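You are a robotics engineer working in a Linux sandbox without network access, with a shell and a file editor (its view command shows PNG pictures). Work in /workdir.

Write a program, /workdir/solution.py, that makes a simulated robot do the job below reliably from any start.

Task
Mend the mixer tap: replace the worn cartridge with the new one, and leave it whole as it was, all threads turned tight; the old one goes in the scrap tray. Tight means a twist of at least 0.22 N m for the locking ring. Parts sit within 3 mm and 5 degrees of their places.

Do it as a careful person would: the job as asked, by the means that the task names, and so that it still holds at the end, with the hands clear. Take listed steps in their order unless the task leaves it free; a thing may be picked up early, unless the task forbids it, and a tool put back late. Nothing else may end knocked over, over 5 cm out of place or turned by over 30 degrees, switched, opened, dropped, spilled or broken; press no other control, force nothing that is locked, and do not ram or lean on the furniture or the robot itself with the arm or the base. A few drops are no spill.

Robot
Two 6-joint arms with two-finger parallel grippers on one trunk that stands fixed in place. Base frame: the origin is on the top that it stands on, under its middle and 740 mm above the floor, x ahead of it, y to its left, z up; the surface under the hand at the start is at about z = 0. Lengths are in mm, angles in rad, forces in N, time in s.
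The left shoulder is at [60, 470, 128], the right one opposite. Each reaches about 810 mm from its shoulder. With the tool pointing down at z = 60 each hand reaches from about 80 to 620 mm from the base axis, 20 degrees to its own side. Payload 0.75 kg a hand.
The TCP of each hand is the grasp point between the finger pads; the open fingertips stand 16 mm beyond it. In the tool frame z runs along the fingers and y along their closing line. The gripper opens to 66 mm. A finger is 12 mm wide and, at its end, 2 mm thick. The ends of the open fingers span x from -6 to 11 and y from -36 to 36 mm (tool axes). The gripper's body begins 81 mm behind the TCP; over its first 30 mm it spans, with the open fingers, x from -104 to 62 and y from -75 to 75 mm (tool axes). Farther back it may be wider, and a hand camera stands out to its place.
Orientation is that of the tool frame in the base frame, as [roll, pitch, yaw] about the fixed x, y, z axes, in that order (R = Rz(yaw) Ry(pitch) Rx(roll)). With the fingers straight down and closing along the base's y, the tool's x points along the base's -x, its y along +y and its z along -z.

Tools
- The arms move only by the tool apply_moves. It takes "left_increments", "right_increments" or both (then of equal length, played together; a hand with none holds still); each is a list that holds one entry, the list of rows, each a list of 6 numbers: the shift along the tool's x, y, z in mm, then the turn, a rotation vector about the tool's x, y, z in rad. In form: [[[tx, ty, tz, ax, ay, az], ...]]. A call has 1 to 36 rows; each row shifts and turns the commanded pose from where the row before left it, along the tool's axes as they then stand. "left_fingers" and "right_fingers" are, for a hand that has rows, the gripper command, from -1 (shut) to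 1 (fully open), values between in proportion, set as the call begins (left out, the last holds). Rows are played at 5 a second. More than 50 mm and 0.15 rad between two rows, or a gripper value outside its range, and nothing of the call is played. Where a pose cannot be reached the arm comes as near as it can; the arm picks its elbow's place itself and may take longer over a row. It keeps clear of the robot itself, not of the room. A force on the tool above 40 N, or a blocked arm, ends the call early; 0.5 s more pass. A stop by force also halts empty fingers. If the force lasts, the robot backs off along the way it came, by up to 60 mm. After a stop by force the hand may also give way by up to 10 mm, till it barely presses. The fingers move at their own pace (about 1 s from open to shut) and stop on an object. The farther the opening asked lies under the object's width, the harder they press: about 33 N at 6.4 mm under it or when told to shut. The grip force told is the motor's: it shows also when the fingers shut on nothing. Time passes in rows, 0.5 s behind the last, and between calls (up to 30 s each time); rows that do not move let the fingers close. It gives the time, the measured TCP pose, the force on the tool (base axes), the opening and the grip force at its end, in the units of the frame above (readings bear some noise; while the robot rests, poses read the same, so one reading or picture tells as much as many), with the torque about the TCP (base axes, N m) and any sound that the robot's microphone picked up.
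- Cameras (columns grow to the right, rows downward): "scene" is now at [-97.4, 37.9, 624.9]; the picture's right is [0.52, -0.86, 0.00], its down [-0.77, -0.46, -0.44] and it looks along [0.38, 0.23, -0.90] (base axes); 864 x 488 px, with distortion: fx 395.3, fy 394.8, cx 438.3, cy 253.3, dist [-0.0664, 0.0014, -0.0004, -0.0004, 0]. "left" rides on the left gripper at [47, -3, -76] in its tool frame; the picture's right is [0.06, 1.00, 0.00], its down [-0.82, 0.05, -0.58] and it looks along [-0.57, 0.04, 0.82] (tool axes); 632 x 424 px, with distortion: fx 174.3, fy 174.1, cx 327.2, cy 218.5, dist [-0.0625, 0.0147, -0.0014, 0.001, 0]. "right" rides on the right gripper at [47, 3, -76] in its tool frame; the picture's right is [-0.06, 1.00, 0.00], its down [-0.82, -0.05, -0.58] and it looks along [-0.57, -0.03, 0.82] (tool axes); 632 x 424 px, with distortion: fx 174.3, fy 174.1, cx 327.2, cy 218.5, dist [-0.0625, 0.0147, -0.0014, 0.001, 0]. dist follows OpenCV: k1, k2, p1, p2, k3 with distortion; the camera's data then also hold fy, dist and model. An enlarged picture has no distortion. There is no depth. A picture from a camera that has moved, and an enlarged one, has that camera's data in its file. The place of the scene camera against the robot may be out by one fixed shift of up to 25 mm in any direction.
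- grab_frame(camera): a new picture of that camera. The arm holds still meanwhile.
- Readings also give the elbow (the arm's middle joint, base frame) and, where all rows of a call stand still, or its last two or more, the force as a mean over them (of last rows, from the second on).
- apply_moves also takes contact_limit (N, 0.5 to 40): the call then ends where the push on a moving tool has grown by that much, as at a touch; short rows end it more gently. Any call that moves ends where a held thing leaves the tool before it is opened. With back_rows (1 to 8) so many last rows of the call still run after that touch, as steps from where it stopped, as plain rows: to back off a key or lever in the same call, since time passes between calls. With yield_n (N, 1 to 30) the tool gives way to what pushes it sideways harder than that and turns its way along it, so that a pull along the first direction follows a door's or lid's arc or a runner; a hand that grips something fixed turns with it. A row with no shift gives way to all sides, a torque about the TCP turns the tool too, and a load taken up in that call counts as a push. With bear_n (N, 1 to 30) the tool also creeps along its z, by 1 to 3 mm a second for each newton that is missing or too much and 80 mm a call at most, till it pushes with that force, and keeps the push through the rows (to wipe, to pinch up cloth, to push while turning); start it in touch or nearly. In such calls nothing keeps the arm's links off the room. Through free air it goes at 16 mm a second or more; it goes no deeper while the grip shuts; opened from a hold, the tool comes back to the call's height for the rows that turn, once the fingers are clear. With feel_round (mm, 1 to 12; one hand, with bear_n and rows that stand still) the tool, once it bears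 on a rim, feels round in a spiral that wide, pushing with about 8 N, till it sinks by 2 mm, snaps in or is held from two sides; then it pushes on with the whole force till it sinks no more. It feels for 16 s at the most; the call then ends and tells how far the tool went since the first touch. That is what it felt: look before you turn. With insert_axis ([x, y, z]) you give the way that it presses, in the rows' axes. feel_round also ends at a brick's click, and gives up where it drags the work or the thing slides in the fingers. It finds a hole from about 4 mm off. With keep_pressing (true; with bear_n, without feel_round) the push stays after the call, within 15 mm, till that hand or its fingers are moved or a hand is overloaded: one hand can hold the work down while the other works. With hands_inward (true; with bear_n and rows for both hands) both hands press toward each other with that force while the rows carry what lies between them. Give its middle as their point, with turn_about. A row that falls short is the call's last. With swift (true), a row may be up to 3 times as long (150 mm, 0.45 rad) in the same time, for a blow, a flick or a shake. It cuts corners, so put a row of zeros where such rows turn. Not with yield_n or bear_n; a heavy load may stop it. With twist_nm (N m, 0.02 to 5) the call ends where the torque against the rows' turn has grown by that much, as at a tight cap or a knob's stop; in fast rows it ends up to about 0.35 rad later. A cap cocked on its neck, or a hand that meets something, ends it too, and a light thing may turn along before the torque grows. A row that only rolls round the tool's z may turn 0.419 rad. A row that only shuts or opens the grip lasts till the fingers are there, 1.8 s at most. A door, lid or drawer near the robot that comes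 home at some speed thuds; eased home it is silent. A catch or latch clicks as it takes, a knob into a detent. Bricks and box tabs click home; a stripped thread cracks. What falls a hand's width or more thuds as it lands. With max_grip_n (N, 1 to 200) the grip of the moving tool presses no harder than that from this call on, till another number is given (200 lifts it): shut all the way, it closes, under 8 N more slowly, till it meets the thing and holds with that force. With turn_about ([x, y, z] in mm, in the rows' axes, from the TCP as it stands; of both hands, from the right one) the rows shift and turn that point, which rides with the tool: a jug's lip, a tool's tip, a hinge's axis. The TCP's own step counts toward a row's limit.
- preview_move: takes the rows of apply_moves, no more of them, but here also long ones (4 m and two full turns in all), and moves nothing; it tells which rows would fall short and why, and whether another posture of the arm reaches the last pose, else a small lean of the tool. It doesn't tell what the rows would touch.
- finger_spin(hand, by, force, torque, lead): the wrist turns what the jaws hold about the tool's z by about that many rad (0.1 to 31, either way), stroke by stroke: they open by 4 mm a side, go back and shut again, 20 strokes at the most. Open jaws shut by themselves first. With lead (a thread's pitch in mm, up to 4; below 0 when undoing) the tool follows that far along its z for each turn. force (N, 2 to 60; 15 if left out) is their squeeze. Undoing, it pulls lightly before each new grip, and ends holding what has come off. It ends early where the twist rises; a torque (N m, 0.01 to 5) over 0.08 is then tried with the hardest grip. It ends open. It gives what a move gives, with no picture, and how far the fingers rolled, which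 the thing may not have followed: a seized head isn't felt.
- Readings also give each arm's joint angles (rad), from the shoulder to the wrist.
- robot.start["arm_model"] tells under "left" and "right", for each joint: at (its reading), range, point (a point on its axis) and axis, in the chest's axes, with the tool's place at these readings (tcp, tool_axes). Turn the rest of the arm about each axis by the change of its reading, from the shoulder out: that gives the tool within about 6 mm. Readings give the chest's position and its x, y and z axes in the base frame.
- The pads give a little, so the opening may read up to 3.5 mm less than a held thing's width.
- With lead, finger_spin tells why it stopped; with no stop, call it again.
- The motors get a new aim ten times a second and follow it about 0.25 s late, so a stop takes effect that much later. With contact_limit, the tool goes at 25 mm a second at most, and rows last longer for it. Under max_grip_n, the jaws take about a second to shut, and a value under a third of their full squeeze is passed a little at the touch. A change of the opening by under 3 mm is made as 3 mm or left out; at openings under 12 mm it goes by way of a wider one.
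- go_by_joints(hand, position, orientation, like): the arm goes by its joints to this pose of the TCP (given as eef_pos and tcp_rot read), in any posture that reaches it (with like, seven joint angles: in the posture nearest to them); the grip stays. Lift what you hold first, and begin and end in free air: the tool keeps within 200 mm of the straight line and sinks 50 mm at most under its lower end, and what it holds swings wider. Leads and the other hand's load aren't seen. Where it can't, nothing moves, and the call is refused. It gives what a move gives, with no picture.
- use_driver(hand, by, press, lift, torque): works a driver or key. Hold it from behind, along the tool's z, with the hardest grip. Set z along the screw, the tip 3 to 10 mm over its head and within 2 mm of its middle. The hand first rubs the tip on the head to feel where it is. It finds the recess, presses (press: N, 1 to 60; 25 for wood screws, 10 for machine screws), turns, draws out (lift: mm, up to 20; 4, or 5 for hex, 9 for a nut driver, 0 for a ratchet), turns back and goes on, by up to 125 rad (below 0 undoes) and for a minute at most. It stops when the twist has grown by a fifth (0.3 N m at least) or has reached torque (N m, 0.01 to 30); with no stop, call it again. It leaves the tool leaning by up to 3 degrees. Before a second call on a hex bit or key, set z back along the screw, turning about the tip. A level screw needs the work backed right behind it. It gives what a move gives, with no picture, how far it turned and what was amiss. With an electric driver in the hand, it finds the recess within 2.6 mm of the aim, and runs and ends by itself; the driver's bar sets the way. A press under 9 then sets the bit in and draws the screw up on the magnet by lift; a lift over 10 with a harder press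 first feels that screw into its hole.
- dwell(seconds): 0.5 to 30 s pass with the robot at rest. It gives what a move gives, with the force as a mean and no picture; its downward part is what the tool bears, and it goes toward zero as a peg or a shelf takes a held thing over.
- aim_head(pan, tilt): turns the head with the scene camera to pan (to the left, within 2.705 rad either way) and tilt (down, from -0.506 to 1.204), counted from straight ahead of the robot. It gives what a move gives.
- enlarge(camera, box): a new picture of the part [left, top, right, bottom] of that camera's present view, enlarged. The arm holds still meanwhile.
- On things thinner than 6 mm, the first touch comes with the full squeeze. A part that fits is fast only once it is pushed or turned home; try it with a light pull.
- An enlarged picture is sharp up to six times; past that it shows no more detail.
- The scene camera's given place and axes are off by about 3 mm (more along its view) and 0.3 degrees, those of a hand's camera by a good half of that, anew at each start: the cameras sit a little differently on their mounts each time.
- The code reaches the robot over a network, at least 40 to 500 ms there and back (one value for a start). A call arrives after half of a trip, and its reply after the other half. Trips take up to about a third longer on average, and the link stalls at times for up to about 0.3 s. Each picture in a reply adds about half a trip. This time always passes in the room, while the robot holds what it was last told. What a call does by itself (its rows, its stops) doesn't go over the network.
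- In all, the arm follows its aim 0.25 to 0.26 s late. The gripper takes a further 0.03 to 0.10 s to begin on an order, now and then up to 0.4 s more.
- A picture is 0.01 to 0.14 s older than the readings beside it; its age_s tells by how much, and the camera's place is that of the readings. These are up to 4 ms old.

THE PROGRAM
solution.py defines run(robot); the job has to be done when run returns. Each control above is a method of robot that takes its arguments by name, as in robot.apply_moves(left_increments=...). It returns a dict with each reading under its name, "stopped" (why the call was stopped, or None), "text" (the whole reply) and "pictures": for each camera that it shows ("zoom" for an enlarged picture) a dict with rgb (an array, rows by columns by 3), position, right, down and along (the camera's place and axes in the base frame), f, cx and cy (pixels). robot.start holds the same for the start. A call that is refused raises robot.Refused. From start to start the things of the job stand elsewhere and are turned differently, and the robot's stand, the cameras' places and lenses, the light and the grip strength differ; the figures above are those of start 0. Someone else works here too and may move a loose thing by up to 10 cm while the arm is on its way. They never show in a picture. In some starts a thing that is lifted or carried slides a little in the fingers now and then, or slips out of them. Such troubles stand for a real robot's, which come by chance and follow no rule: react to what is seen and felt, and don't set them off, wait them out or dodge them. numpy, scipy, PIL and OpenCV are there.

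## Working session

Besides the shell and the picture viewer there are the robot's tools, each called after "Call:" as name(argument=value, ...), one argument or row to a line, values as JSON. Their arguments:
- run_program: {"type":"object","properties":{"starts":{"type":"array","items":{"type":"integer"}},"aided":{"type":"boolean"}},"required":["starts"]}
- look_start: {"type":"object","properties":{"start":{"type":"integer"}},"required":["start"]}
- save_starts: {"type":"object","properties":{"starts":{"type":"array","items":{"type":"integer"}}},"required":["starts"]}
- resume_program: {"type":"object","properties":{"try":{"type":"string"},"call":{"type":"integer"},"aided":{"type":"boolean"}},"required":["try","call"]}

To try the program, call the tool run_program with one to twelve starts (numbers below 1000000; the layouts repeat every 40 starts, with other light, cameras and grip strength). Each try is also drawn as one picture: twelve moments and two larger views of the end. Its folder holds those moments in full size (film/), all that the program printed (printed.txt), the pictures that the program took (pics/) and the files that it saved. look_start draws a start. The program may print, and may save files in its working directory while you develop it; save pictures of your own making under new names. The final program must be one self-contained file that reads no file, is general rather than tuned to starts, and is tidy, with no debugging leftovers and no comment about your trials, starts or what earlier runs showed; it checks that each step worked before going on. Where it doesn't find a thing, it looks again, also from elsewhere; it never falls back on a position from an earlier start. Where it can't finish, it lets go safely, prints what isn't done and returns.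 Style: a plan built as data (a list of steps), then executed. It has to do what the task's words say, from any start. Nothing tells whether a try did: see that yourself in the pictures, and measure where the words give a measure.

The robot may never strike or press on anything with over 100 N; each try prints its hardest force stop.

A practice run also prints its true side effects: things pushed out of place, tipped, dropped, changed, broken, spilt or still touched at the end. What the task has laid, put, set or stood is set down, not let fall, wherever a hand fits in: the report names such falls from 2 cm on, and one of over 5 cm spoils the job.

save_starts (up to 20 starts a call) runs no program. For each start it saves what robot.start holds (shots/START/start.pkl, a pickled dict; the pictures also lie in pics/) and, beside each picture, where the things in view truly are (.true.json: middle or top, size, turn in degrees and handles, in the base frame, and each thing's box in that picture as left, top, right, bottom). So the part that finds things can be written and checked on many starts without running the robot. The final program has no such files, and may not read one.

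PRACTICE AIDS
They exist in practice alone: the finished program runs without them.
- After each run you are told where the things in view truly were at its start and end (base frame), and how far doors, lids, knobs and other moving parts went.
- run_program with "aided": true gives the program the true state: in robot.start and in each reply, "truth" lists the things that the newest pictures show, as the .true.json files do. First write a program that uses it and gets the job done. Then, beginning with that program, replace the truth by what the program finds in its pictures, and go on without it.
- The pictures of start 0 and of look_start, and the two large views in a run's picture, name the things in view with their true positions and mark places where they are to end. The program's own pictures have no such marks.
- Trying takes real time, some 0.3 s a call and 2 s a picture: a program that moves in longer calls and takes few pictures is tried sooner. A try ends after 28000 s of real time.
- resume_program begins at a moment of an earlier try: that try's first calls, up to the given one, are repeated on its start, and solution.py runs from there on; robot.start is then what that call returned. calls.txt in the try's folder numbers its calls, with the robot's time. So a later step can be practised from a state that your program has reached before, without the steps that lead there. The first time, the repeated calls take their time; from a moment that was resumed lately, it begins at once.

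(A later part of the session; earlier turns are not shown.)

```bash
cd /workdir && cat src/57_parts.py src/60_table.py src/70_job.py src/80_plan.py
```

```text
# ---------------------------------------------------------------- the parts

class Part:
    """A part of the tap and how it is held."""

    def __init__(self, name, seat, height, radius, grip, width, opening, pad=0.0, grip_yaws=None, tilts=(0.0,)):
        self.name, self.seat, self.height, self.radius = name, seat, height, radius
        self.grip, self.width, self.opening, self.pad = grip, width, opening, pad
        self.grip_yaws = np.radians(np.arange(0, 360, 15)) if grip_yaws is None else grip_yaws
        self.tilts = tilts
        self.balls = balls([0, 0, radius / 2], [0, 0, max(height - radius, radius / 2)], radius + 2)

    def grip_at(self, pose, yaw, tilt=0.0):
        """The tool's pose for holding the part where it stands; yaw is counted from the part's own."""
        turned = pointing_down([0, 0, self.grip], yaw) @ frame([0, 0, 0], rotation([0, tilt, 0]))
        return pose @ turned @ frame([-self.pad, 0, 0])


LEVER = Part("lever", 155, 45, 22.5, grip=24, width=43.0, opening=64, grip_yaws=np.pi + np.radians([0, 17, -17, 34, -34]))
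LEVER.balls = np.vstack([LEVER.balls, balls([20, 0, 32], [92, 0, 40], 11)])
RING = Part("locking ring", 129, 24, 26, grip=20.5, width=51.5, opening=66)
WORN, NEW = (Part(name, 112, 68, 20.5, grip=68.5, width=8.5, opening=28, pad=3.5, tilts=(0.0, 0.17, -0.17, 0.34, -0.34))
             for name in ("worn cartridge", "new cartridge"))


# ---------------------------------------------------------------- keeping clear

TAP_BALLS = np.vstack([balls([0, 0, 60], [0, 0, 165], 26), balls([0, 0, 75], [192, 0, 124], 12),
                       balls([192, 0, 124], [192, 0, 102], 11)]
                      + [balls([-65, y, 20], [65, y, 20], 26) for y in range(-55, 56, 22)])
POST_BALLS = np.vstack([balls([0, 0, 0], [0, 0, 35], 45), balls([0, 0, 40], [-160, 0, 560], 30)])
TRAY = np.array([70.0, 50.0])       # half sizes
TRAY_FLOOR = 4.0


def clearance(tool, opening, obstacles):
    """The least gap between the obstacles and the hand, on its way along its axis to this pose."""
    x, y, z = placed(inverse(tool), obstacles[:, :3]).T
    back = np.clip(FINGERTIP - z, 0, 97)
    fingers = [np.maximum(-2 - 0.17 * back - x, x - 9 - 0.21 * back), np.abs(y) - opening / 2 - 3 - 0.41 * back, z - FINGERTIP]
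    body = [np.maximum(-104 - x, x - 62), np.abs(y) - 75, z + 81]
    camera = [np.abs(x - 47) - 20, np.abs(y) - 22, z + 58]
    boxes = np.array([fingers, body, camera]).transpose(0, 2, 1)
    return (length(np.maximum(boxes, 0)) + np.minimum(boxes.max(2), 0) - obstacles[:, 3]).min()


def rod_clearance(middle, direction, radius, obstacles):
    """The least gap between the obstacles and a thing that is drawn away in this direction."""
    offsets = obstacles[:, :3] - middle
    return (length(offsets - np.maximum(offsets @ direction, 0)[:, None] * direction) - obstacles[:, 3] - radius).min()


class Table:
    """Where the table top is bare, and how high the unknown things on it may stand."""

    def __init__(self, view, wood, tap):
        colours, self.plan = view.colours(wood), Plan([250, 0], 650, 5, 0)
        specks = np.ones((5, 5), np.uint8)
        bare = cv2.morphologyEx((self.plan.map(view, colours.wood) > 0.5).astype(np.uint8), cv2.MORPH_CLOSE, specks)
        self.bare = cv2.distanceTransform(bare, cv2.DIST_L2, 5) * self.plan.cell
        low = cv2.dilate(self.plan.map(view, colours.red | colours.blue), np.ones((7, 7))) > 0.5
        near_tap = np.all(np.abs(placed(inverse(tap), self.plan.points)[..., :2]) < BLOCK + 30, axis=2)
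        regions = cv2.connectedComponents(((bare > 0) | low | near_tap).astype(np.uint8))[1]
        unknown = (regions != regions[near_tap][0]).astype(np.uint8)
        height = np.minimum(2.75 * cv2.distanceTransform(unknown, cv2.DIST_L2, 5) * self.plan.cell, 270)
        slopes = (height > 40) & (cv2.erode(height, specks) < 270)
        tops = np.dstack([self.plan.points[..., :2], height, np.full(height.shape, 4.0)])
        self.unknown = tops[::2, ::2][slopes[::2, ::2]]
        self.fixed = np.vstack([self.unknown, POST_BALLS, balls_at(tap, TAP_BALLS)])

    def room(self, places):
        """How far these places are from the nearest spot that is not bare table."""
        return np.nan_to_num(sample(self.bare, (places[..., :2] - self.plan.points[0, 0, :2]) / self.plan.cell))

    def passable(self, start, end):
        """Whether a thing can be carried straight from one place to the other."""
        tall = self.unknown[self.unknown[:, 2] > 140, :2]
        return all(length(tall - place).min(initial=1e3) > 70 for place in np.linspace(start[:2], end[:2], 15))


def find_tray(view, colours, hidden_pixels=None):
    """The pose of the red tray in a picture, or None."""
    seen = np.ones(colours.red.shape) if hidden_pixels is None else 1.0 - hidden_pixels
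    best, best_score = None, 0.5
    for blob in blobs(colours.red * seen, 150)[:3]:
        plan = Plan(np.median(view.on_level(blob[::7], 20), axis=0), 170, 3, 20)
        red = plan.map(view, seen * (colours.red - 0.5))
        pose, score = plan.best_rectangle(red, -0.6 * red, TRAY, 15, np.radians(np.arange(0, 180, 7.5)))
        if score > best_score:
            best, best_score = at_height(pose, TRAY_FLOOR), score
    return best


# ---------------------------------------------------------------- the job

TRAVEL = 232.0                      # height of the tool between places
PITCH = 2.0                         # of the ring's thread
STROKE = 2.7                        # the last joint turns this far to either side on the ring
HEAD_AIMS = [(0.1, 1.12), (0.6, 1.0), (-0.5, 1.0)]


class Job:
    def __init__(self, robot):
        self.robot = robot
        self.hands = [Hand(robot, side) for side in ("left", "right")]
        self.homes = {hand: hand.tool for hand in self.hands}
        self.hand = self.tap = self.table = self.tray = None
        self.head_error = np.eye(4)
        self.woods = {}
        self.places = {}            # where the loose parts were last seen
        self.turned = 0.0

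    # -- looking

    def wood(self, camera):
        if camera not in self.woods:
            self.woods[camera] = View(self.robot.grab_frame(camera=camera)["pictures"][camera], None).wood()
        return self.woods[camera]

    def head_view(self, points=None, whole=None):
        if points is None:
            picture = self.robot.grab_frame(camera="scene")["pictures"]["scene"]
        else:
            picture = self.robot.enlarge(camera="scene", box=whole.box_round(points))["pictures"]["zoom"]
        return View(picture, self.head_error @ stated_pose(picture))

    def survey(self):
        for pan, tilt in HEAD_AIMS:
            self.robot.aim_head(pan=pan, tilt=tilt)
            self.overview = self.head_view()
            self.woods["scene"] = self.overview.wood()
            self.tap = find_block(self.overview, self.wood("scene"))
            if self.tap is not None:
                break
        else:
            raise Trouble("the tap is not in sight")
        hub = placed(self.tap, [0, 0, HUB_TOP])
        close = self.head_view(around(hub, 70), self.overview)
        mark = find_mark(close, close.colours(self.wood("scene")), hub, 70)
        if mark is not None:
            self.tap = upright([*close.on_level(mark, HUB_TOP).mean(0)[:2], 0])
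        tray = find_tray(self.overview, self.overview.colours(self.wood("scene")))
        able = [hand for hand in self.hands if hand.reaches(pointing_down(hub + [0, 0, 30], hand.yaw_for(hub, 0)))]
        if not able:
            raise Trouble("neither arm reaches the tap")
        self.hand = min(able, key=lambda hand: length((self.tap if tray is None else tray)[:2, 3] - hand.chain.shoulder))

    def calibrate(self):
        hand, rough = self.hand, self.tap
        calibration = Calibration(hand)
        calibration.origin = rough
        for wrist, aside, height in [(0, 0, 255), (-2.1, 20, 236), (0, 20, 236), (2.1, 20, 236), (1, 0, 250), (-1, 10, 250)]:
            middle = calibration.tap[:3, 3]
            yaw = hand.yaw_for(middle, wrist)
            hand.travel(pointing_down(middle + rotation([0, 0, yaw]) @ [-aside / 2, aside, height], yaw), height)
            if not calibration.fingers:
                calibration.add_fingers(hand.look(finger_edges(hand.width)[0]))
            view = hand.look(np.vstack([around(middle + [0, 0, BLOCK_TOP], 105), around(middle + [0, 0, HUB_TOP], 30)]))
            calibration.add_tap(view, self.wood(hand.side))
            agreement = calibration.agreement()
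            if len(agreement) >= 4 and np.median(agreement[:, 0]) > 40 and agreement[:, 1].max() < 1:
                break
        else:
            raise Trouble("the pictures of the tap do not agree")
        self.calibration = calibration
        self.tap = calibration.tap
        self.head_error = frame(self.tap[:3, 3] - rough[:3, 3]) @ self.head_error
        self.overview.pose = frame(self.tap[:3, 3] - rough[:3, 3]) @ self.overview.pose
        self.table = Table(self.overview, self.wood("scene"), self.tap)
        self.tray = find_tray(self.overview, self.overview.colours(self.wood("scene")))

    # -- choosing

    def seat(self, part):
        return raised(self.tap, part.seat)

    def obstacles(self, but):
        loose = [balls_at(pose, part.balls) for part, pose in self.places.items() if part is not but]
        return np.vstack([self.table.fixed, *loose])

    def grips(self, hand, part, pose):
        """The tool poses in which the hand can take a part from the table, the best first."""
        obstacles, found = self.obstacles(part), []
        obstacles = obstacles[length(obstacles[:, :2] - pose[:2, 3]) < 260]
        obstacles = np.vstack([obstacles, [0, 0, -1e3, 0]])
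        for tilt in part.tilts:
            for yaw in part.grip_yaws:
                grip = part.grip_at(pose, yaw, tilt)
                gap = min(clearance(grip, part.opening, obstacles), 22,
                          10 + rod_clearance(placed(pose, [0, 0, 2 * part.radius]), -grip[:3, 2], part.radius, obstacles))
                wrist = wrapped(yaw_of(grip) - hand.yaw_for(grip[:2, 3], 0))
                if gap > 0 and abs(wrist) < 2.85:
                    found.append((gap - 25 * abs(tilt) - abs(wrist), grip))
        found.sort(key=lambda option: -option[0])
        return (grip for _, grip in found if hand.reaches(grip) and hand.reaches(backed(grip, 45)))

    def parking(self, part, hands):
        """Free places on the table that these hands reach, the best first."""
        places = self.table.plan.points[::4, ::4].reshape(-1, 3)
        obstacles = self.obstacles(part)
        room = np.minimum(self.table.room(places), cKDTree(obstacles[:, :2]).query(places[:, :2])[0] - 25)
        if self.tray is not None:
            room = np.minimum(room, length(places - self.tray[:3, 3]) - 85)
        score = np.minimum(room, 95) - 0.1 * length(places - self.tap[:3, 3]) - 0.3 * np.maximum(200 - length(places[:, :2] - POST), 0)
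        for hand in hands:
            distance = length(places[:, :2] - hand.chain.shoulder)
            score -= 0.2 * np.maximum(distance - 430, 0) + 1e3 * ((distance < 220) | (distance > 560) | (room < 45))
        return (places[k] for k in np.argsort(-score)[:60] if score[k] > -500 and self.table.passable(places[k], self.tap[:3, 3]))

    def standing(self, hand, part, held, place):
        """The best pose in which the held part can be stood at a place, or None."""
        obstacles, found = self.obstacles(part), []
        for wrist in np.arange(-2.4, 2.5, 0.4):
            pose = upright(place, hand.yaw_for(place, wrist) - yaw_of(inverse(held)))
            tool, own = pose @ inverse(held), balls_at(pose, part.balls)
            gap = min(clearance(tool, part.opening, obstacles), 40)
            if place[2] == 0:
                gap = min(gap, (self.table.room(own) - own[:, 3]).min(),
                          (cKDTree(obstacles[:, :2]).query(own[:, :2])[0] - own[:, 3] - 25).min())
            if gap > 8 and hand.reaches(tool):
                found.append((gap - 2 * abs(wrist - hand.angles[5]) - abs(wrist), pose))
        return max(found, key=lambda option: option[0])[1] if found else None

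    # -- handling

    def close_on(self, hand, part):
        if abs(hand.fingers(0) - part.width) > 3:
            raise Trouble("the fingers missed the %s" % part.name)

    def carry(self, hand, part, goal):
        hand.travel(goal, TRAVEL)
        if abs(hand.width - part.width) > 3:
            raise Trouble("the %s slipped out" % part.name)

    def grip_on_tap(self, part, yaw, rise=0.0):
        """Go down over a part of the tap and shut the fingers on it."""
        hand, grip = self.hand, part.grip_at(raised(self.seat(part), rise), yaw)
        hand.fingers(part.opening)
        hand.travel(raised(grip, part.height - part.grip + FINGERTIP + 6), TRAVEL)
        hand.settle(at_height(grip, hand.tool[2, 3]), 0.8)
        if hand.lower(grip, 4):
            raise Trouble("the fingers met something at the %s" % part.name)
        hand.settle(grip)
        self.close_on(hand, part)

    def draw_out(self, part, distance):
        """Pull the held part straight up off the tap. Gives its pose in the tool's frame."""
        hand, start = self.hand, self.hand.tool
        held = inverse(start) @ self.seat(part)
        if not hand.move(raised(start, distance), 3) or abs(hand.width - part.width) > 3:
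            raise Trouble("the %s does not come off" % part.name)
        return held

    def set_down(self, hand, part, held, pose):
        tool = pose @ inverse(held)
        self.carry(hand, part, raised(tool, 14))
        hand.settle(raised(tool, 12), 1.5, 3)
        if not hand.lower(raised(tool, -10), 2):
            raise Trouble("the %s found nothing to stand on" % part.name)
        hand.press(0)
        self.places[part] = at_height(hand.tool @ held, pose[2, 3])
        self.let_go(hand, part)

    def let_go(self, hand, part):
        hand.fingers(part.opening)
        hand.move(backed(hand.tool, part.height - part.grip + FINGERTIP + 12), 6)

    def park(self, part, held, hands):
        for place in self.parking(part, hands):
            pose = self.standing(self.hand, part, held, place)
            if pose is not None:
                return self.set_down(self.hand, part, held, pose)
        raise Trouble("there is no room for the %s" % part.name)

    def pick(self, hand, part):
        """Take a part from the table. Gives its pose in the tool's frame."""
        hand.fingers(part.opening)
        grip = next(self.grips(hand, part, self.places[part]), None)
        if grip is None:
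            raise Trouble("the %s cannot be reached" % part.name)
        hand.travel(backed(grip, TRAVEL - 30 - grip[2, 3]), TRAVEL)
        pose = self.places[part] = self.sight(hand, part, self.places[part], 140)
        grip = next(self.grips(hand, part, pose))
        relative, gap = inverse(pose) @ grip, part.height - part.grip + FINGERTIP + 14
        hand.travel(backed(grip, hand.tool[2, 3] - grip[2, 3]), 0)
        hand.move(backed(grip, gap))
        pose = self.places[part] = self.sight(hand, part, pose, 15)
        grip = pose @ relative
        hand.settle(backed(grip, gap - 4), 0.8)
        if hand.lower(grip, 4, slanting=True):
            raise Trouble("the fingers met something at the %s" % part.name)
        hand.settle(grip)
        self.close_on(hand, part)
        held = inverse(hand.tool) @ pose
        held = frame([0, -placed(held, [0, 0, part.grip])[1], 0]) @ held
        hand.move(backed(hand.tool, 8), 3)
        hand.move(backed(hand.tool, 30 if abs(grip[2, 2]) > 0.995 else 110))
        return held

    def yaw_on_tap(self, part, yaws, wrist=0.0):
        """Of these yaws of the tool against the tap, the one that suits the last joint best."""
        neutral = self.hand.yaw_for(self.tap[:2, 3], 0) - yaw_of(self.tap)
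        return min(yaws, key=lambda yaw: abs(wrapped(yaw - neutral) - wrist))

    def ring_yaw(self, wrist):
        return self.hand.yaw_for(self.tap[:2, 3], wrist) - yaw_of(self.tap)

    def take_new_hold(self, wrist, rise):
        """Open, swing the last joint round and take hold of the ring again."""
        hand = self.hand
        hand.press(0)
        hand.fingers(RING.opening)
        hand.roll(hand.angles[5] - wrist, pace=0.41)
        hand.settle(RING.grip_at(raised(self.seat(RING), rise), self.ring_yaw(wrist)), 0.7)
        self.close_on(hand, RING)

    # -- steps

    def remove_lever(self):
        neutral = self.hand.yaw_for(self.tap[:2, 3], 0) - yaw_of(self.tap)
        self.grip_on_tap(LEVER, next(yaw for yaw in LEVER.grip_yaws if abs(wrapped(yaw - neutral)) < 2.8))
        held = self.draw_out(LEVER, 36)
        self.in_hand(self.hand, LEVER, held)
        self.park(LEVER, held, [self.hand])

    def remove_ring(self):
        hand = self.hand
        self.grip_on_tap(RING, self.ring_yaw(-STROKE))
        for _ in range(8):
            for _ in range(3):
                turn = 2 * STROKE / 3
                hand.roll(-turn, -0.8, -PITCH * turn / (2 * np.pi))
                self.turned += turn
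            level = hand.tool[2, 3]
            hand.press(-3)
            hand.press(-3)
            if hand.tool[2, 3] > level + 3.5:
                break
            self.take_new_hold(-STROKE, PITCH * self.turned / (2 * np.pi))
        else:
            raise Trouble("the locking ring does not come off")
        held = inverse(RING.grip_at(np.eye(4), 0))
        hand.move(at_height(hand.tool, 210), 4)
        self.in_hand(hand, RING, held)
        self.park(RING, held, [hand])

    def scrap_worn(self):
        hand = self.hand
        self.grip_on_tap(WORN, self.yaw_on_tap(WORN, [0, np.pi]))
        held = self.draw_out(WORN, 44)
        self.in_hand(hand, WORN, held)
        if not hand.reaches(pointing_down(self.tray[:3, 3] + [0, 0, 100], hand.yaw_for(self.tray[:2, 3], 0))):
            self.park(WORN, held, self.hands)
            self.withdraw(hand)
            hand = next(other for other in self.hands if other is not hand)
            Calibration(hand).add_fingers(hand.look(finger_edges(hand.width)[0]))
            held = self.pick(hand, WORN)
        pose = self.standing(hand, WORN, held, self.tray[:3, 3])
        self.carry(hand, WORN, at_height(pose @ inverse(held), TRAVEL - 10))
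        self.tray_seen(hand)
        self.set_down(hand, WORN, held, self.standing(hand, WORN, held, self.tray[:3, 3]))
        if hand is not self.hand:
            self.withdraw(hand)

    def bring_over(self, part, held, yaws, gap):
        """Carry the held part to above its seat. Gives the tool's pose for the seated part."""
        hand = self.hand
        tools = [self.seat(part) @ upright([0, 0, 0], yaw) @ inverse(held) for yaw in yaws]
        tools = [tool for tool in tools if hand.reaches(tool) and hand.reaches(raised(tool, gap))]
        tool = min(tools, key=lambda tool: abs(hand.true.solve(tool)[5]))
        self.carry(hand, part, raised(tool, gap))
        self.in_hand(hand, part, held)
        hand.settle(raised(tool, gap), 0.4)
        return tool

    def fit_new(self):
        hand = self.hand
        held = self.pick(hand, NEW)
        self.in_hand(hand, NEW, held)
        tool = self.bring_over(NEW, held, [0, np.pi], 40)
        hand.lower(raised(tool, -6), 2, 10)
        if hand.tool[2, 3] > tool[2, 3] + 3:
            raise Trouble("the new cartridge does not go in")
        del self.places[NEW]
        hand.press(0)
        self.let_go(hand, NEW)

    def fit_ring(self):
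        hand = self.hand
        held = self.pick(hand, RING)
        self.in_hand(hand, RING, held)
        tool = self.bring_over(RING, held, [self.ring_yaw(STROKE) - yaw_of(inverse(held))], 57)
        hand.lower(tool, 2.5, 6)
        del self.places[RING]
        self.screw_down()
        hand.press(0)
        self.let_go(hand, RING)

    def screw_down(self):
        hand, turned = self.hand, 0.0
        for _ in range(8):
            while hand.angles[5] > -STROKE + 0.1:
                before = hand.angles[5]
                turn = min(0.9, before + STROKE)
                hand.roll(turn, 1.5, PITCH * turn / (2 * np.pi), pace=0.15)
                turned += before - hand.angles[5]
                if hand.wind_up > 0.12:
                    self.tight()
                    return
            self.take_new_hold(STROKE, max(0.0, 6 - PITCH * turned / (2 * np.pi)))
        raise Trouble("the locking ring does not tighten")

    def fit_lever(self):
        hand = self.hand
        held = self.pick(hand, LEVER)
        self.in_hand(hand, LEVER, held)
        tool = self.bring_over(LEVER, held, [0], 32)
        hand.lower(raised(tool, -8), 2, 22)
        del self.places[LEVER]
        hand.press(0)
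        self.let_go(hand, LEVER)

    def withdraw(self, hand=None):
        hand = hand or self.hand
        hand.travel(self.homes[hand], TRAVEL + 10)


PLAN = [
    ("find the tap", Job.survey),
    ("measure the arm against the tap", Job.calibrate),
    ("take the lever off", Job.remove_lever),
    ("unscrew the locking ring", Job.remove_ring),
    ("put the worn cartridge in the scrap tray", Job.scrap_worn),
    ("put the new cartridge in", Job.fit_new),
    ("screw the locking ring on", Job.fit_ring),
    ("push the lever on", Job.fit_lever),
    ("take the hands away", Job.withdraw),
]


def run(robot):
    job = Job(robot)
    for number, (name, step) in enumerate(PLAN):
        try:
            step(job)
        except Trouble as trouble:
            print("Stopped: %s. Not done: %s." % (trouble, ", ".join(name for name, _ in PLAN[number:])))
            return
    print("The tap is mended.")
```

```bash
cd /workdir && cat dev_tail.py dev_truth.py off.py an14.py montage.py
```

```text
# ================= development harness (not part of the final program)
import pickle as _pickle, sys as _sys, time as _time, traceback as _tb
np.set_printoptions(precision=2, suppress=True, linewidth=200)
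_log = open('log.txt', 'w'); _G = {'n': 0, 'truth': {}, 'clock': 0, 'views': [], 'job': None}
def log(*a): print(*a, file=_log, flush=True)
def _who(skip=2):
    names = []; f = _sys._getframe(skip)
    while f and f.f_code.co_name not in ('run', '_run', '<module>'):
        names.append(f.f_code.co_name); f = f.f_back
    return '/'.join(n for n in names[::-1] if not n.startswith('_'))
class _Rec:
    def __init__(s, robot):
        s._r = robot; s.start = robot.start; s.Refused = robot.Refused; s.f = open('rec.pkl', 'wb'); s.keep('start', {}, robot.start, '')
    def keep(s, name, kw, r, who):
        d = {k: v for k, v in r.items() if k != 'pictures'}
        d['pictures'] = {c: {k: v for k, v in p.items() if k != 'rgb'} for c, p in r.get('pictures', {}).items()}
        _pickle.dump((name, kw, d, who), s.f); s.f.flush(); _G['clock'] = r.get('clock', _G['clock']); _G['reply'] = r
        if r.get('truth') and name not in ('apply_moves',):
            tr = r['truth']; lists = [tr] if isinstance(tr, list) else [v['things'] if isinstance(v, dict) else v for v in tr.values()]
            for L in lists:
                for t in L:
                    if isinstance(t, dict) and 'centre' in t: _G['truth'][t['name']] = t
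    def __getattr__(s, name):
        def call(**kw):
            r = getattr(s._r, name)(**kw); _G['n'] += 1; s.keep(name, kw, r, _who())
            if name == 'preview_move' and 'every row is in reach' not in r['text']: log('   preview:', r['text'][:300])
            return r
        return call
_play0 = Hand._play
def _play(self, rows, **options):
    ok = _play0(self, rows, **options); t = self.tool; job = _G['job']; p = t[:3, 3]
    if job.tap is not None and length(p[:2] - job.tap[:2, 3]) < 40: p = placed(inverse(job.tap), p)
    text = _G['reply']['text']; sound = [x for x in text.split('\n') if 'sound' in x.lower() or 'hear' in x.lower() or 'click' in x.lower()]
    log('%4d %6.1f %s %-44s p%7.1f%7.1f%7.1f tilt%4.1f q6%5.2f F%5.1f%5.1f%6.1f tw%5.2f wu%4.0f w%5.1f %s %s' % (_G['n'], _G['clock'], self.side[0], _who()[-44:], *p, np.degrees(np.arccos(min(1, -t[2, 2]))), self.angles[5], *self.force, self.twist, self.wind_up * 1000, self.width, self.stopped or '', ' '.join(sound)[:90]))
    return ok
Hand._play = _play
def _keep(view, hand, extra=None):
    job = _G['job']
    _G['views'].append(dict(n=_G['n'], who=_who(3), pose=view.pose, angles=view.angles, tool=hand and hand.tool, width=hand and hand.width, mount=hand and hand.mount, side=hand.side if hand else 'scene', truth=dict(_G['truth']), tap=job.tap, woods=dict(job.woods), places={p.name: v for p, v in job.places.items()}, extra=_G.pop('extra', None)))
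    _pickle.dump(_G['views'], open('views.pkl', 'wb')); log('%4d        picture %s' % (_G['n'], _who(3)))
    return view
_look0 = Hand.look
def _look(self, points=None): return _keep(_look0(self, points), self)
Hand.look = _look
_head0 = Job.head_view
def _head(self, *a): return _keep(_head0(self, *a), None)
Job.head_view = _head
_init0 = Job.__init__
def _init(self, robot): _G['job'] = self; _init0(self, robot)
Job.__init__ = _init
_cal0 = Job.calibrate
def _cal(self):
    try: _cal0(self)
    finally:
        c = _G.get('cal')
        log('CAL dq', np.degrees(c.values[:5]), 'mount', c.values[5:8], np.degrees(c.values[8:11]), 'lift %.1f' % c.values[14], 'tap', c.tap[:2, 3], '%.1f' % np.degrees(yaw_of(c.tap)), 'agree', c.agreement().T.ravel())
Job.calibrate = _cal
_ci0 = Calibration.__init__
def _ci(self, hand): _ci0(self, hand); _G['cal'] = self
Calibration.__init__ = _ci
_run0 = run
def run(robot):
    t = _time.time()
    try: _run0(_Rec(robot))
    except Exception: log(_tb.format_exc()); print(_tb.format_exc()[-600:])
    print('calls', _G['n'], 'clock', _G['clock'], 'real %.0f' % (_time.time() - t))

# ---- stand-ins that use the truth
def _true_pose(job, name):
    T = _G['truth']; t = T[name]; S = job.hand.chain.shoulder; c = np.array(_G['tap_true'])
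    turn = np.arctan2(*(job.tap[:2, 3] - S)[::-1]) - np.arctan2(*(c - S)[::-1])
    g = upright([*job.tap[:2, 3], 0], turn) @ frame([-c[0], -c[1], 0])
    yaw = np.radians(t['yaw']); p = np.array(t['centre'], float); p[2] = t['foot_top_z'][0]
    if name == 'tap lever': yaw += np.pi; p[:2] -= 38 * np.array([np.cos(yaw), np.sin(yaw)])
    return g @ upright(p, yaw)
def sight(self, hand, part, near, reach):
    if reach > 50: hand.look()
    hand.look(np.vstack([around(near[:3, 3], reach + 30), around(near[:3, 3] + [0, 0, part.height], reach + 15), placed(near, part.balls[:, :3])]))
    name = 'tap lever' if part is LEVER else part.name
    true = _true_pose(self, name); log('SIGHT', part.name, true[:3, 3], 'expected', near[:3, 3], 'yaws', np.degrees([yaw_of(true), yaw_of(near)]))
    if hand is not self.hand: return upright(near[:3, 3] + _other(self, hand, part), yaw_of(true))
    return true if part is NEW else upright(near[:3, 3], yaw_of(near))
def _other(self, hand, part): raise Trouble('relay needs sight')
Job.sight = sight
def in_hand(self, hand, part, held):
    _G['extra'] = held; pose = hand.tool @ held
    hand.look(np.vstack([around(pose[:3, 3], 36), around(pose[:3, 3] + [0, 0, part.height], 26 if part.width > 20 else 8), placed(pose, part.balls[:, :3])]))
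    name = 'tap lever' if part is LEVER else part.name
    if name in _G['truth']:
        true = _true_pose(self, name); log('HELD', part.name, 'true - model', (true - pose)[:3, 3], 'yaw %.1f' % np.degrees(wrapped(yaw_of(true) - yaw_of(pose))), 'tilt', _G['truth'][name]['tilt'])
Job.in_hand = in_hand
def tray_seen(self, hand):
    view = hand.look(); tray = find_tray(view, view.colours(self.wood(hand.side)), finger_mask(view, hand))
    log('TRAY', self.tray[:2, 3], None if tray is None else tray[:2, 3], _true_pose(self, 'scrap tray')[:2, 3])
Job.tray_seen = tray_seen
def tight(self):
    for _ in range(10): self.hand.roll(0.05)
    self.hand.roll(-self.hand.wind_up)
Job.tight = tight
def _cal2(self):
    _G['tap_true'] = _G['truth']['locking ring']['centre'][:2]
    _cal(self); self.places[NEW] = _true_pose(self, 'new cartridge')
PLAN[1] = (PLAN[1][0], _cal2)
def _seatlook(self):
    hand = self.hand
    for wrist, z in ((hand.angles[5], 225), (0, 180)):
        hand.travel(pointing_down([*self.tap[:2, 3], z], hand.yaw_for(self.tap[:2, 3], wrist)), TRAVEL); hand.look(around(placed(self.tap, [0, 0, 140]), 35))
PLAN.insert(5, ('seat', _seatlook))
def _final(self):
    self.hand.look(around(placed(self.tap, [0, 0, 170]), 60)); log(_G['truth'])
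for _k in (9, 8, 7): PLAN.insert(_k, ('look', _final))
"""offline helpers: loads the program's parts into this namespace"""
import glob,json,pickle,sys,os
for _f in sorted(glob.glob('/workdir/src/[1-8]*.py')): exec(compile(open(_f).read(),_f,'exec'))
from scipy.optimize import least_squares
from plot import panel,save
from montage import montage
np.set_printoptions(precision=2, suppress=True, linewidth=190)
def load(path):
    path=path.replace('.png','').replace('.json',''); d=json.load(open(path+'.json')); d['rgb']=cv2.imread(path+'.png')[:,:,::-1].copy(); return d
def recs(run):
    out=[]; f=open(f'/workdir/runs/{run}/rec.pkl','rb')
    while True:
        try: out.append(pickle.load(f))
        except (EOFError,pickle.UnpicklingError): return out
class Stub:
    def __init__(s,start): s.start=start
def shot(s): return pickle.load(open(f'/workdir/shots/{s}/start.pkl','rb'))
def things(s): return {t['name']:t for c in ('scene','left','right') for t in json.load(open(f'/workdir/shots/{s}/pics/000_{c}.true.json'))['things']}
def draw(view,sets,box=None,scale=1.5,gamma=0.7,text=''):
    x0,y0,x1,y1=box or (0,0,*view.size); c=cv2.resize(view.rgb[y0:y1,x0:x1,::-1],None,fx=scale,fy=scale,interpolation=cv2.INTER_CUBIC); c=np.clip(255*(c/255.)**gamma,0,255).astype(np.uint8)
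    for uv,col in zip(sets,[(0,255,0),(0,0,255),(255,0,255),(255,255,0),(0,255,255)]*5):
        for u,v in (np.reshape(uv,(-1,2))-[x0,y0]+.5)*scale-.5:
            if 0<=u<c.shape[1] and 0<=v<c.shape[0]: cv2.circle(c,(int(round(u)),int(round(v))),1,col,-1)
    cv2.putText(c,text,(4,16),0,0.5,(0,255,255),1)
    return c
from off import *
def series(run,side='left'):
    D=recs(run); st=D[0][2]; st['pictures']=shot(int(run.split('start')[1])%20)['pictures']; h=Hand(Stub(st),side); out=[]
    for name,kw,r,who in D:
        if name!='apply_moves' or side+'_increments' not in kw: continue
        before=h.angles; h._read(r)
        if h.stopped: h.command=h.reading; continue
        for row in kw[side+'_increments'][0]: h.command=h.command@frame(row[:3],rotation(row[3:]))
        J=h.chain.forward(h.angles,True)[1]; W=np.r_[np.array(r[side+'_force'])/1000,r[side+'_torque']]
        out.append(dict(lag=h._lag(),tau=J.T@W,J=J,q=h.angles,dq=h.angles-before,who=who,F=W*[1e3,1e3,1e3,1,1,1],r=length(h.reading[:2,3]-h.chain.shoulder)))
    return out
if __name__=='__main__':
  P=[]
  for run in ('014_start0','014_start4','014_start10','014_start11'):
    S=series(run); lag=np.array([s['lag'] for s in S])*1000; tau=np.array([s['tau'] for s in S]); far=np.array([s['r'] for s in S])>450
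    print(run,len(S))
    for j in range(6):
        k,b=np.polyfit(lag[far,j],tau[far,j],1); print('  joint',j,'k %.1f Nm/rad'%(k*1000),'zero lag %.1f'%(-b/k),'resid %.2f of %.2f'%((tau[far,j]-k*lag[far,j]-b).std(),tau[far,j].std()))
    if run=='014_start0':
        for s in S[10:45]+S[52:60]: print(s['who'][-22:].ljust(22),(s['dq']*1000).round(),s['lag']*1000,s['tau'])
import sys, cv2, numpy as np
def montage(files, out, cols=2, scale=1.0, label=True):
    ims=[]
    for f in files:
        im=cv2.imread(f) if isinstance(f,str) else f
        if scale!=1: im=cv2.resize(im,None,fx=scale,fy=scale,interpolation=cv2.INTER_AREA if scale<1 else cv2.INTER_CUBIC)
        if label and isinstance(f,str): cv2.putText(im,f[-38:],(4,14),cv2.FONT_HERSHEY_SIMPLEX,0.45,(0,255,255),1)
        ims.append(im)
    H=max(i.shape[0] for i in ims); W=max(i.shape[1] for i in ims)
    rows=(len(ims)+cols-1)//cols
    M=np.zeros((rows*H,cols*W,3),np.uint8)
    for k,im in enumerate(ims):
        r,c=divmod(k,cols); M[r*H:r*H+im.shape[0],c*W:c*W+im.shape[1]]=im
    cv2.imwrite(out,M)
if __name__=='__main__':
    montage(sys.argv[4:], sys.argv[1], int(sys.argv[2]), float(sys.argv[3]))
```

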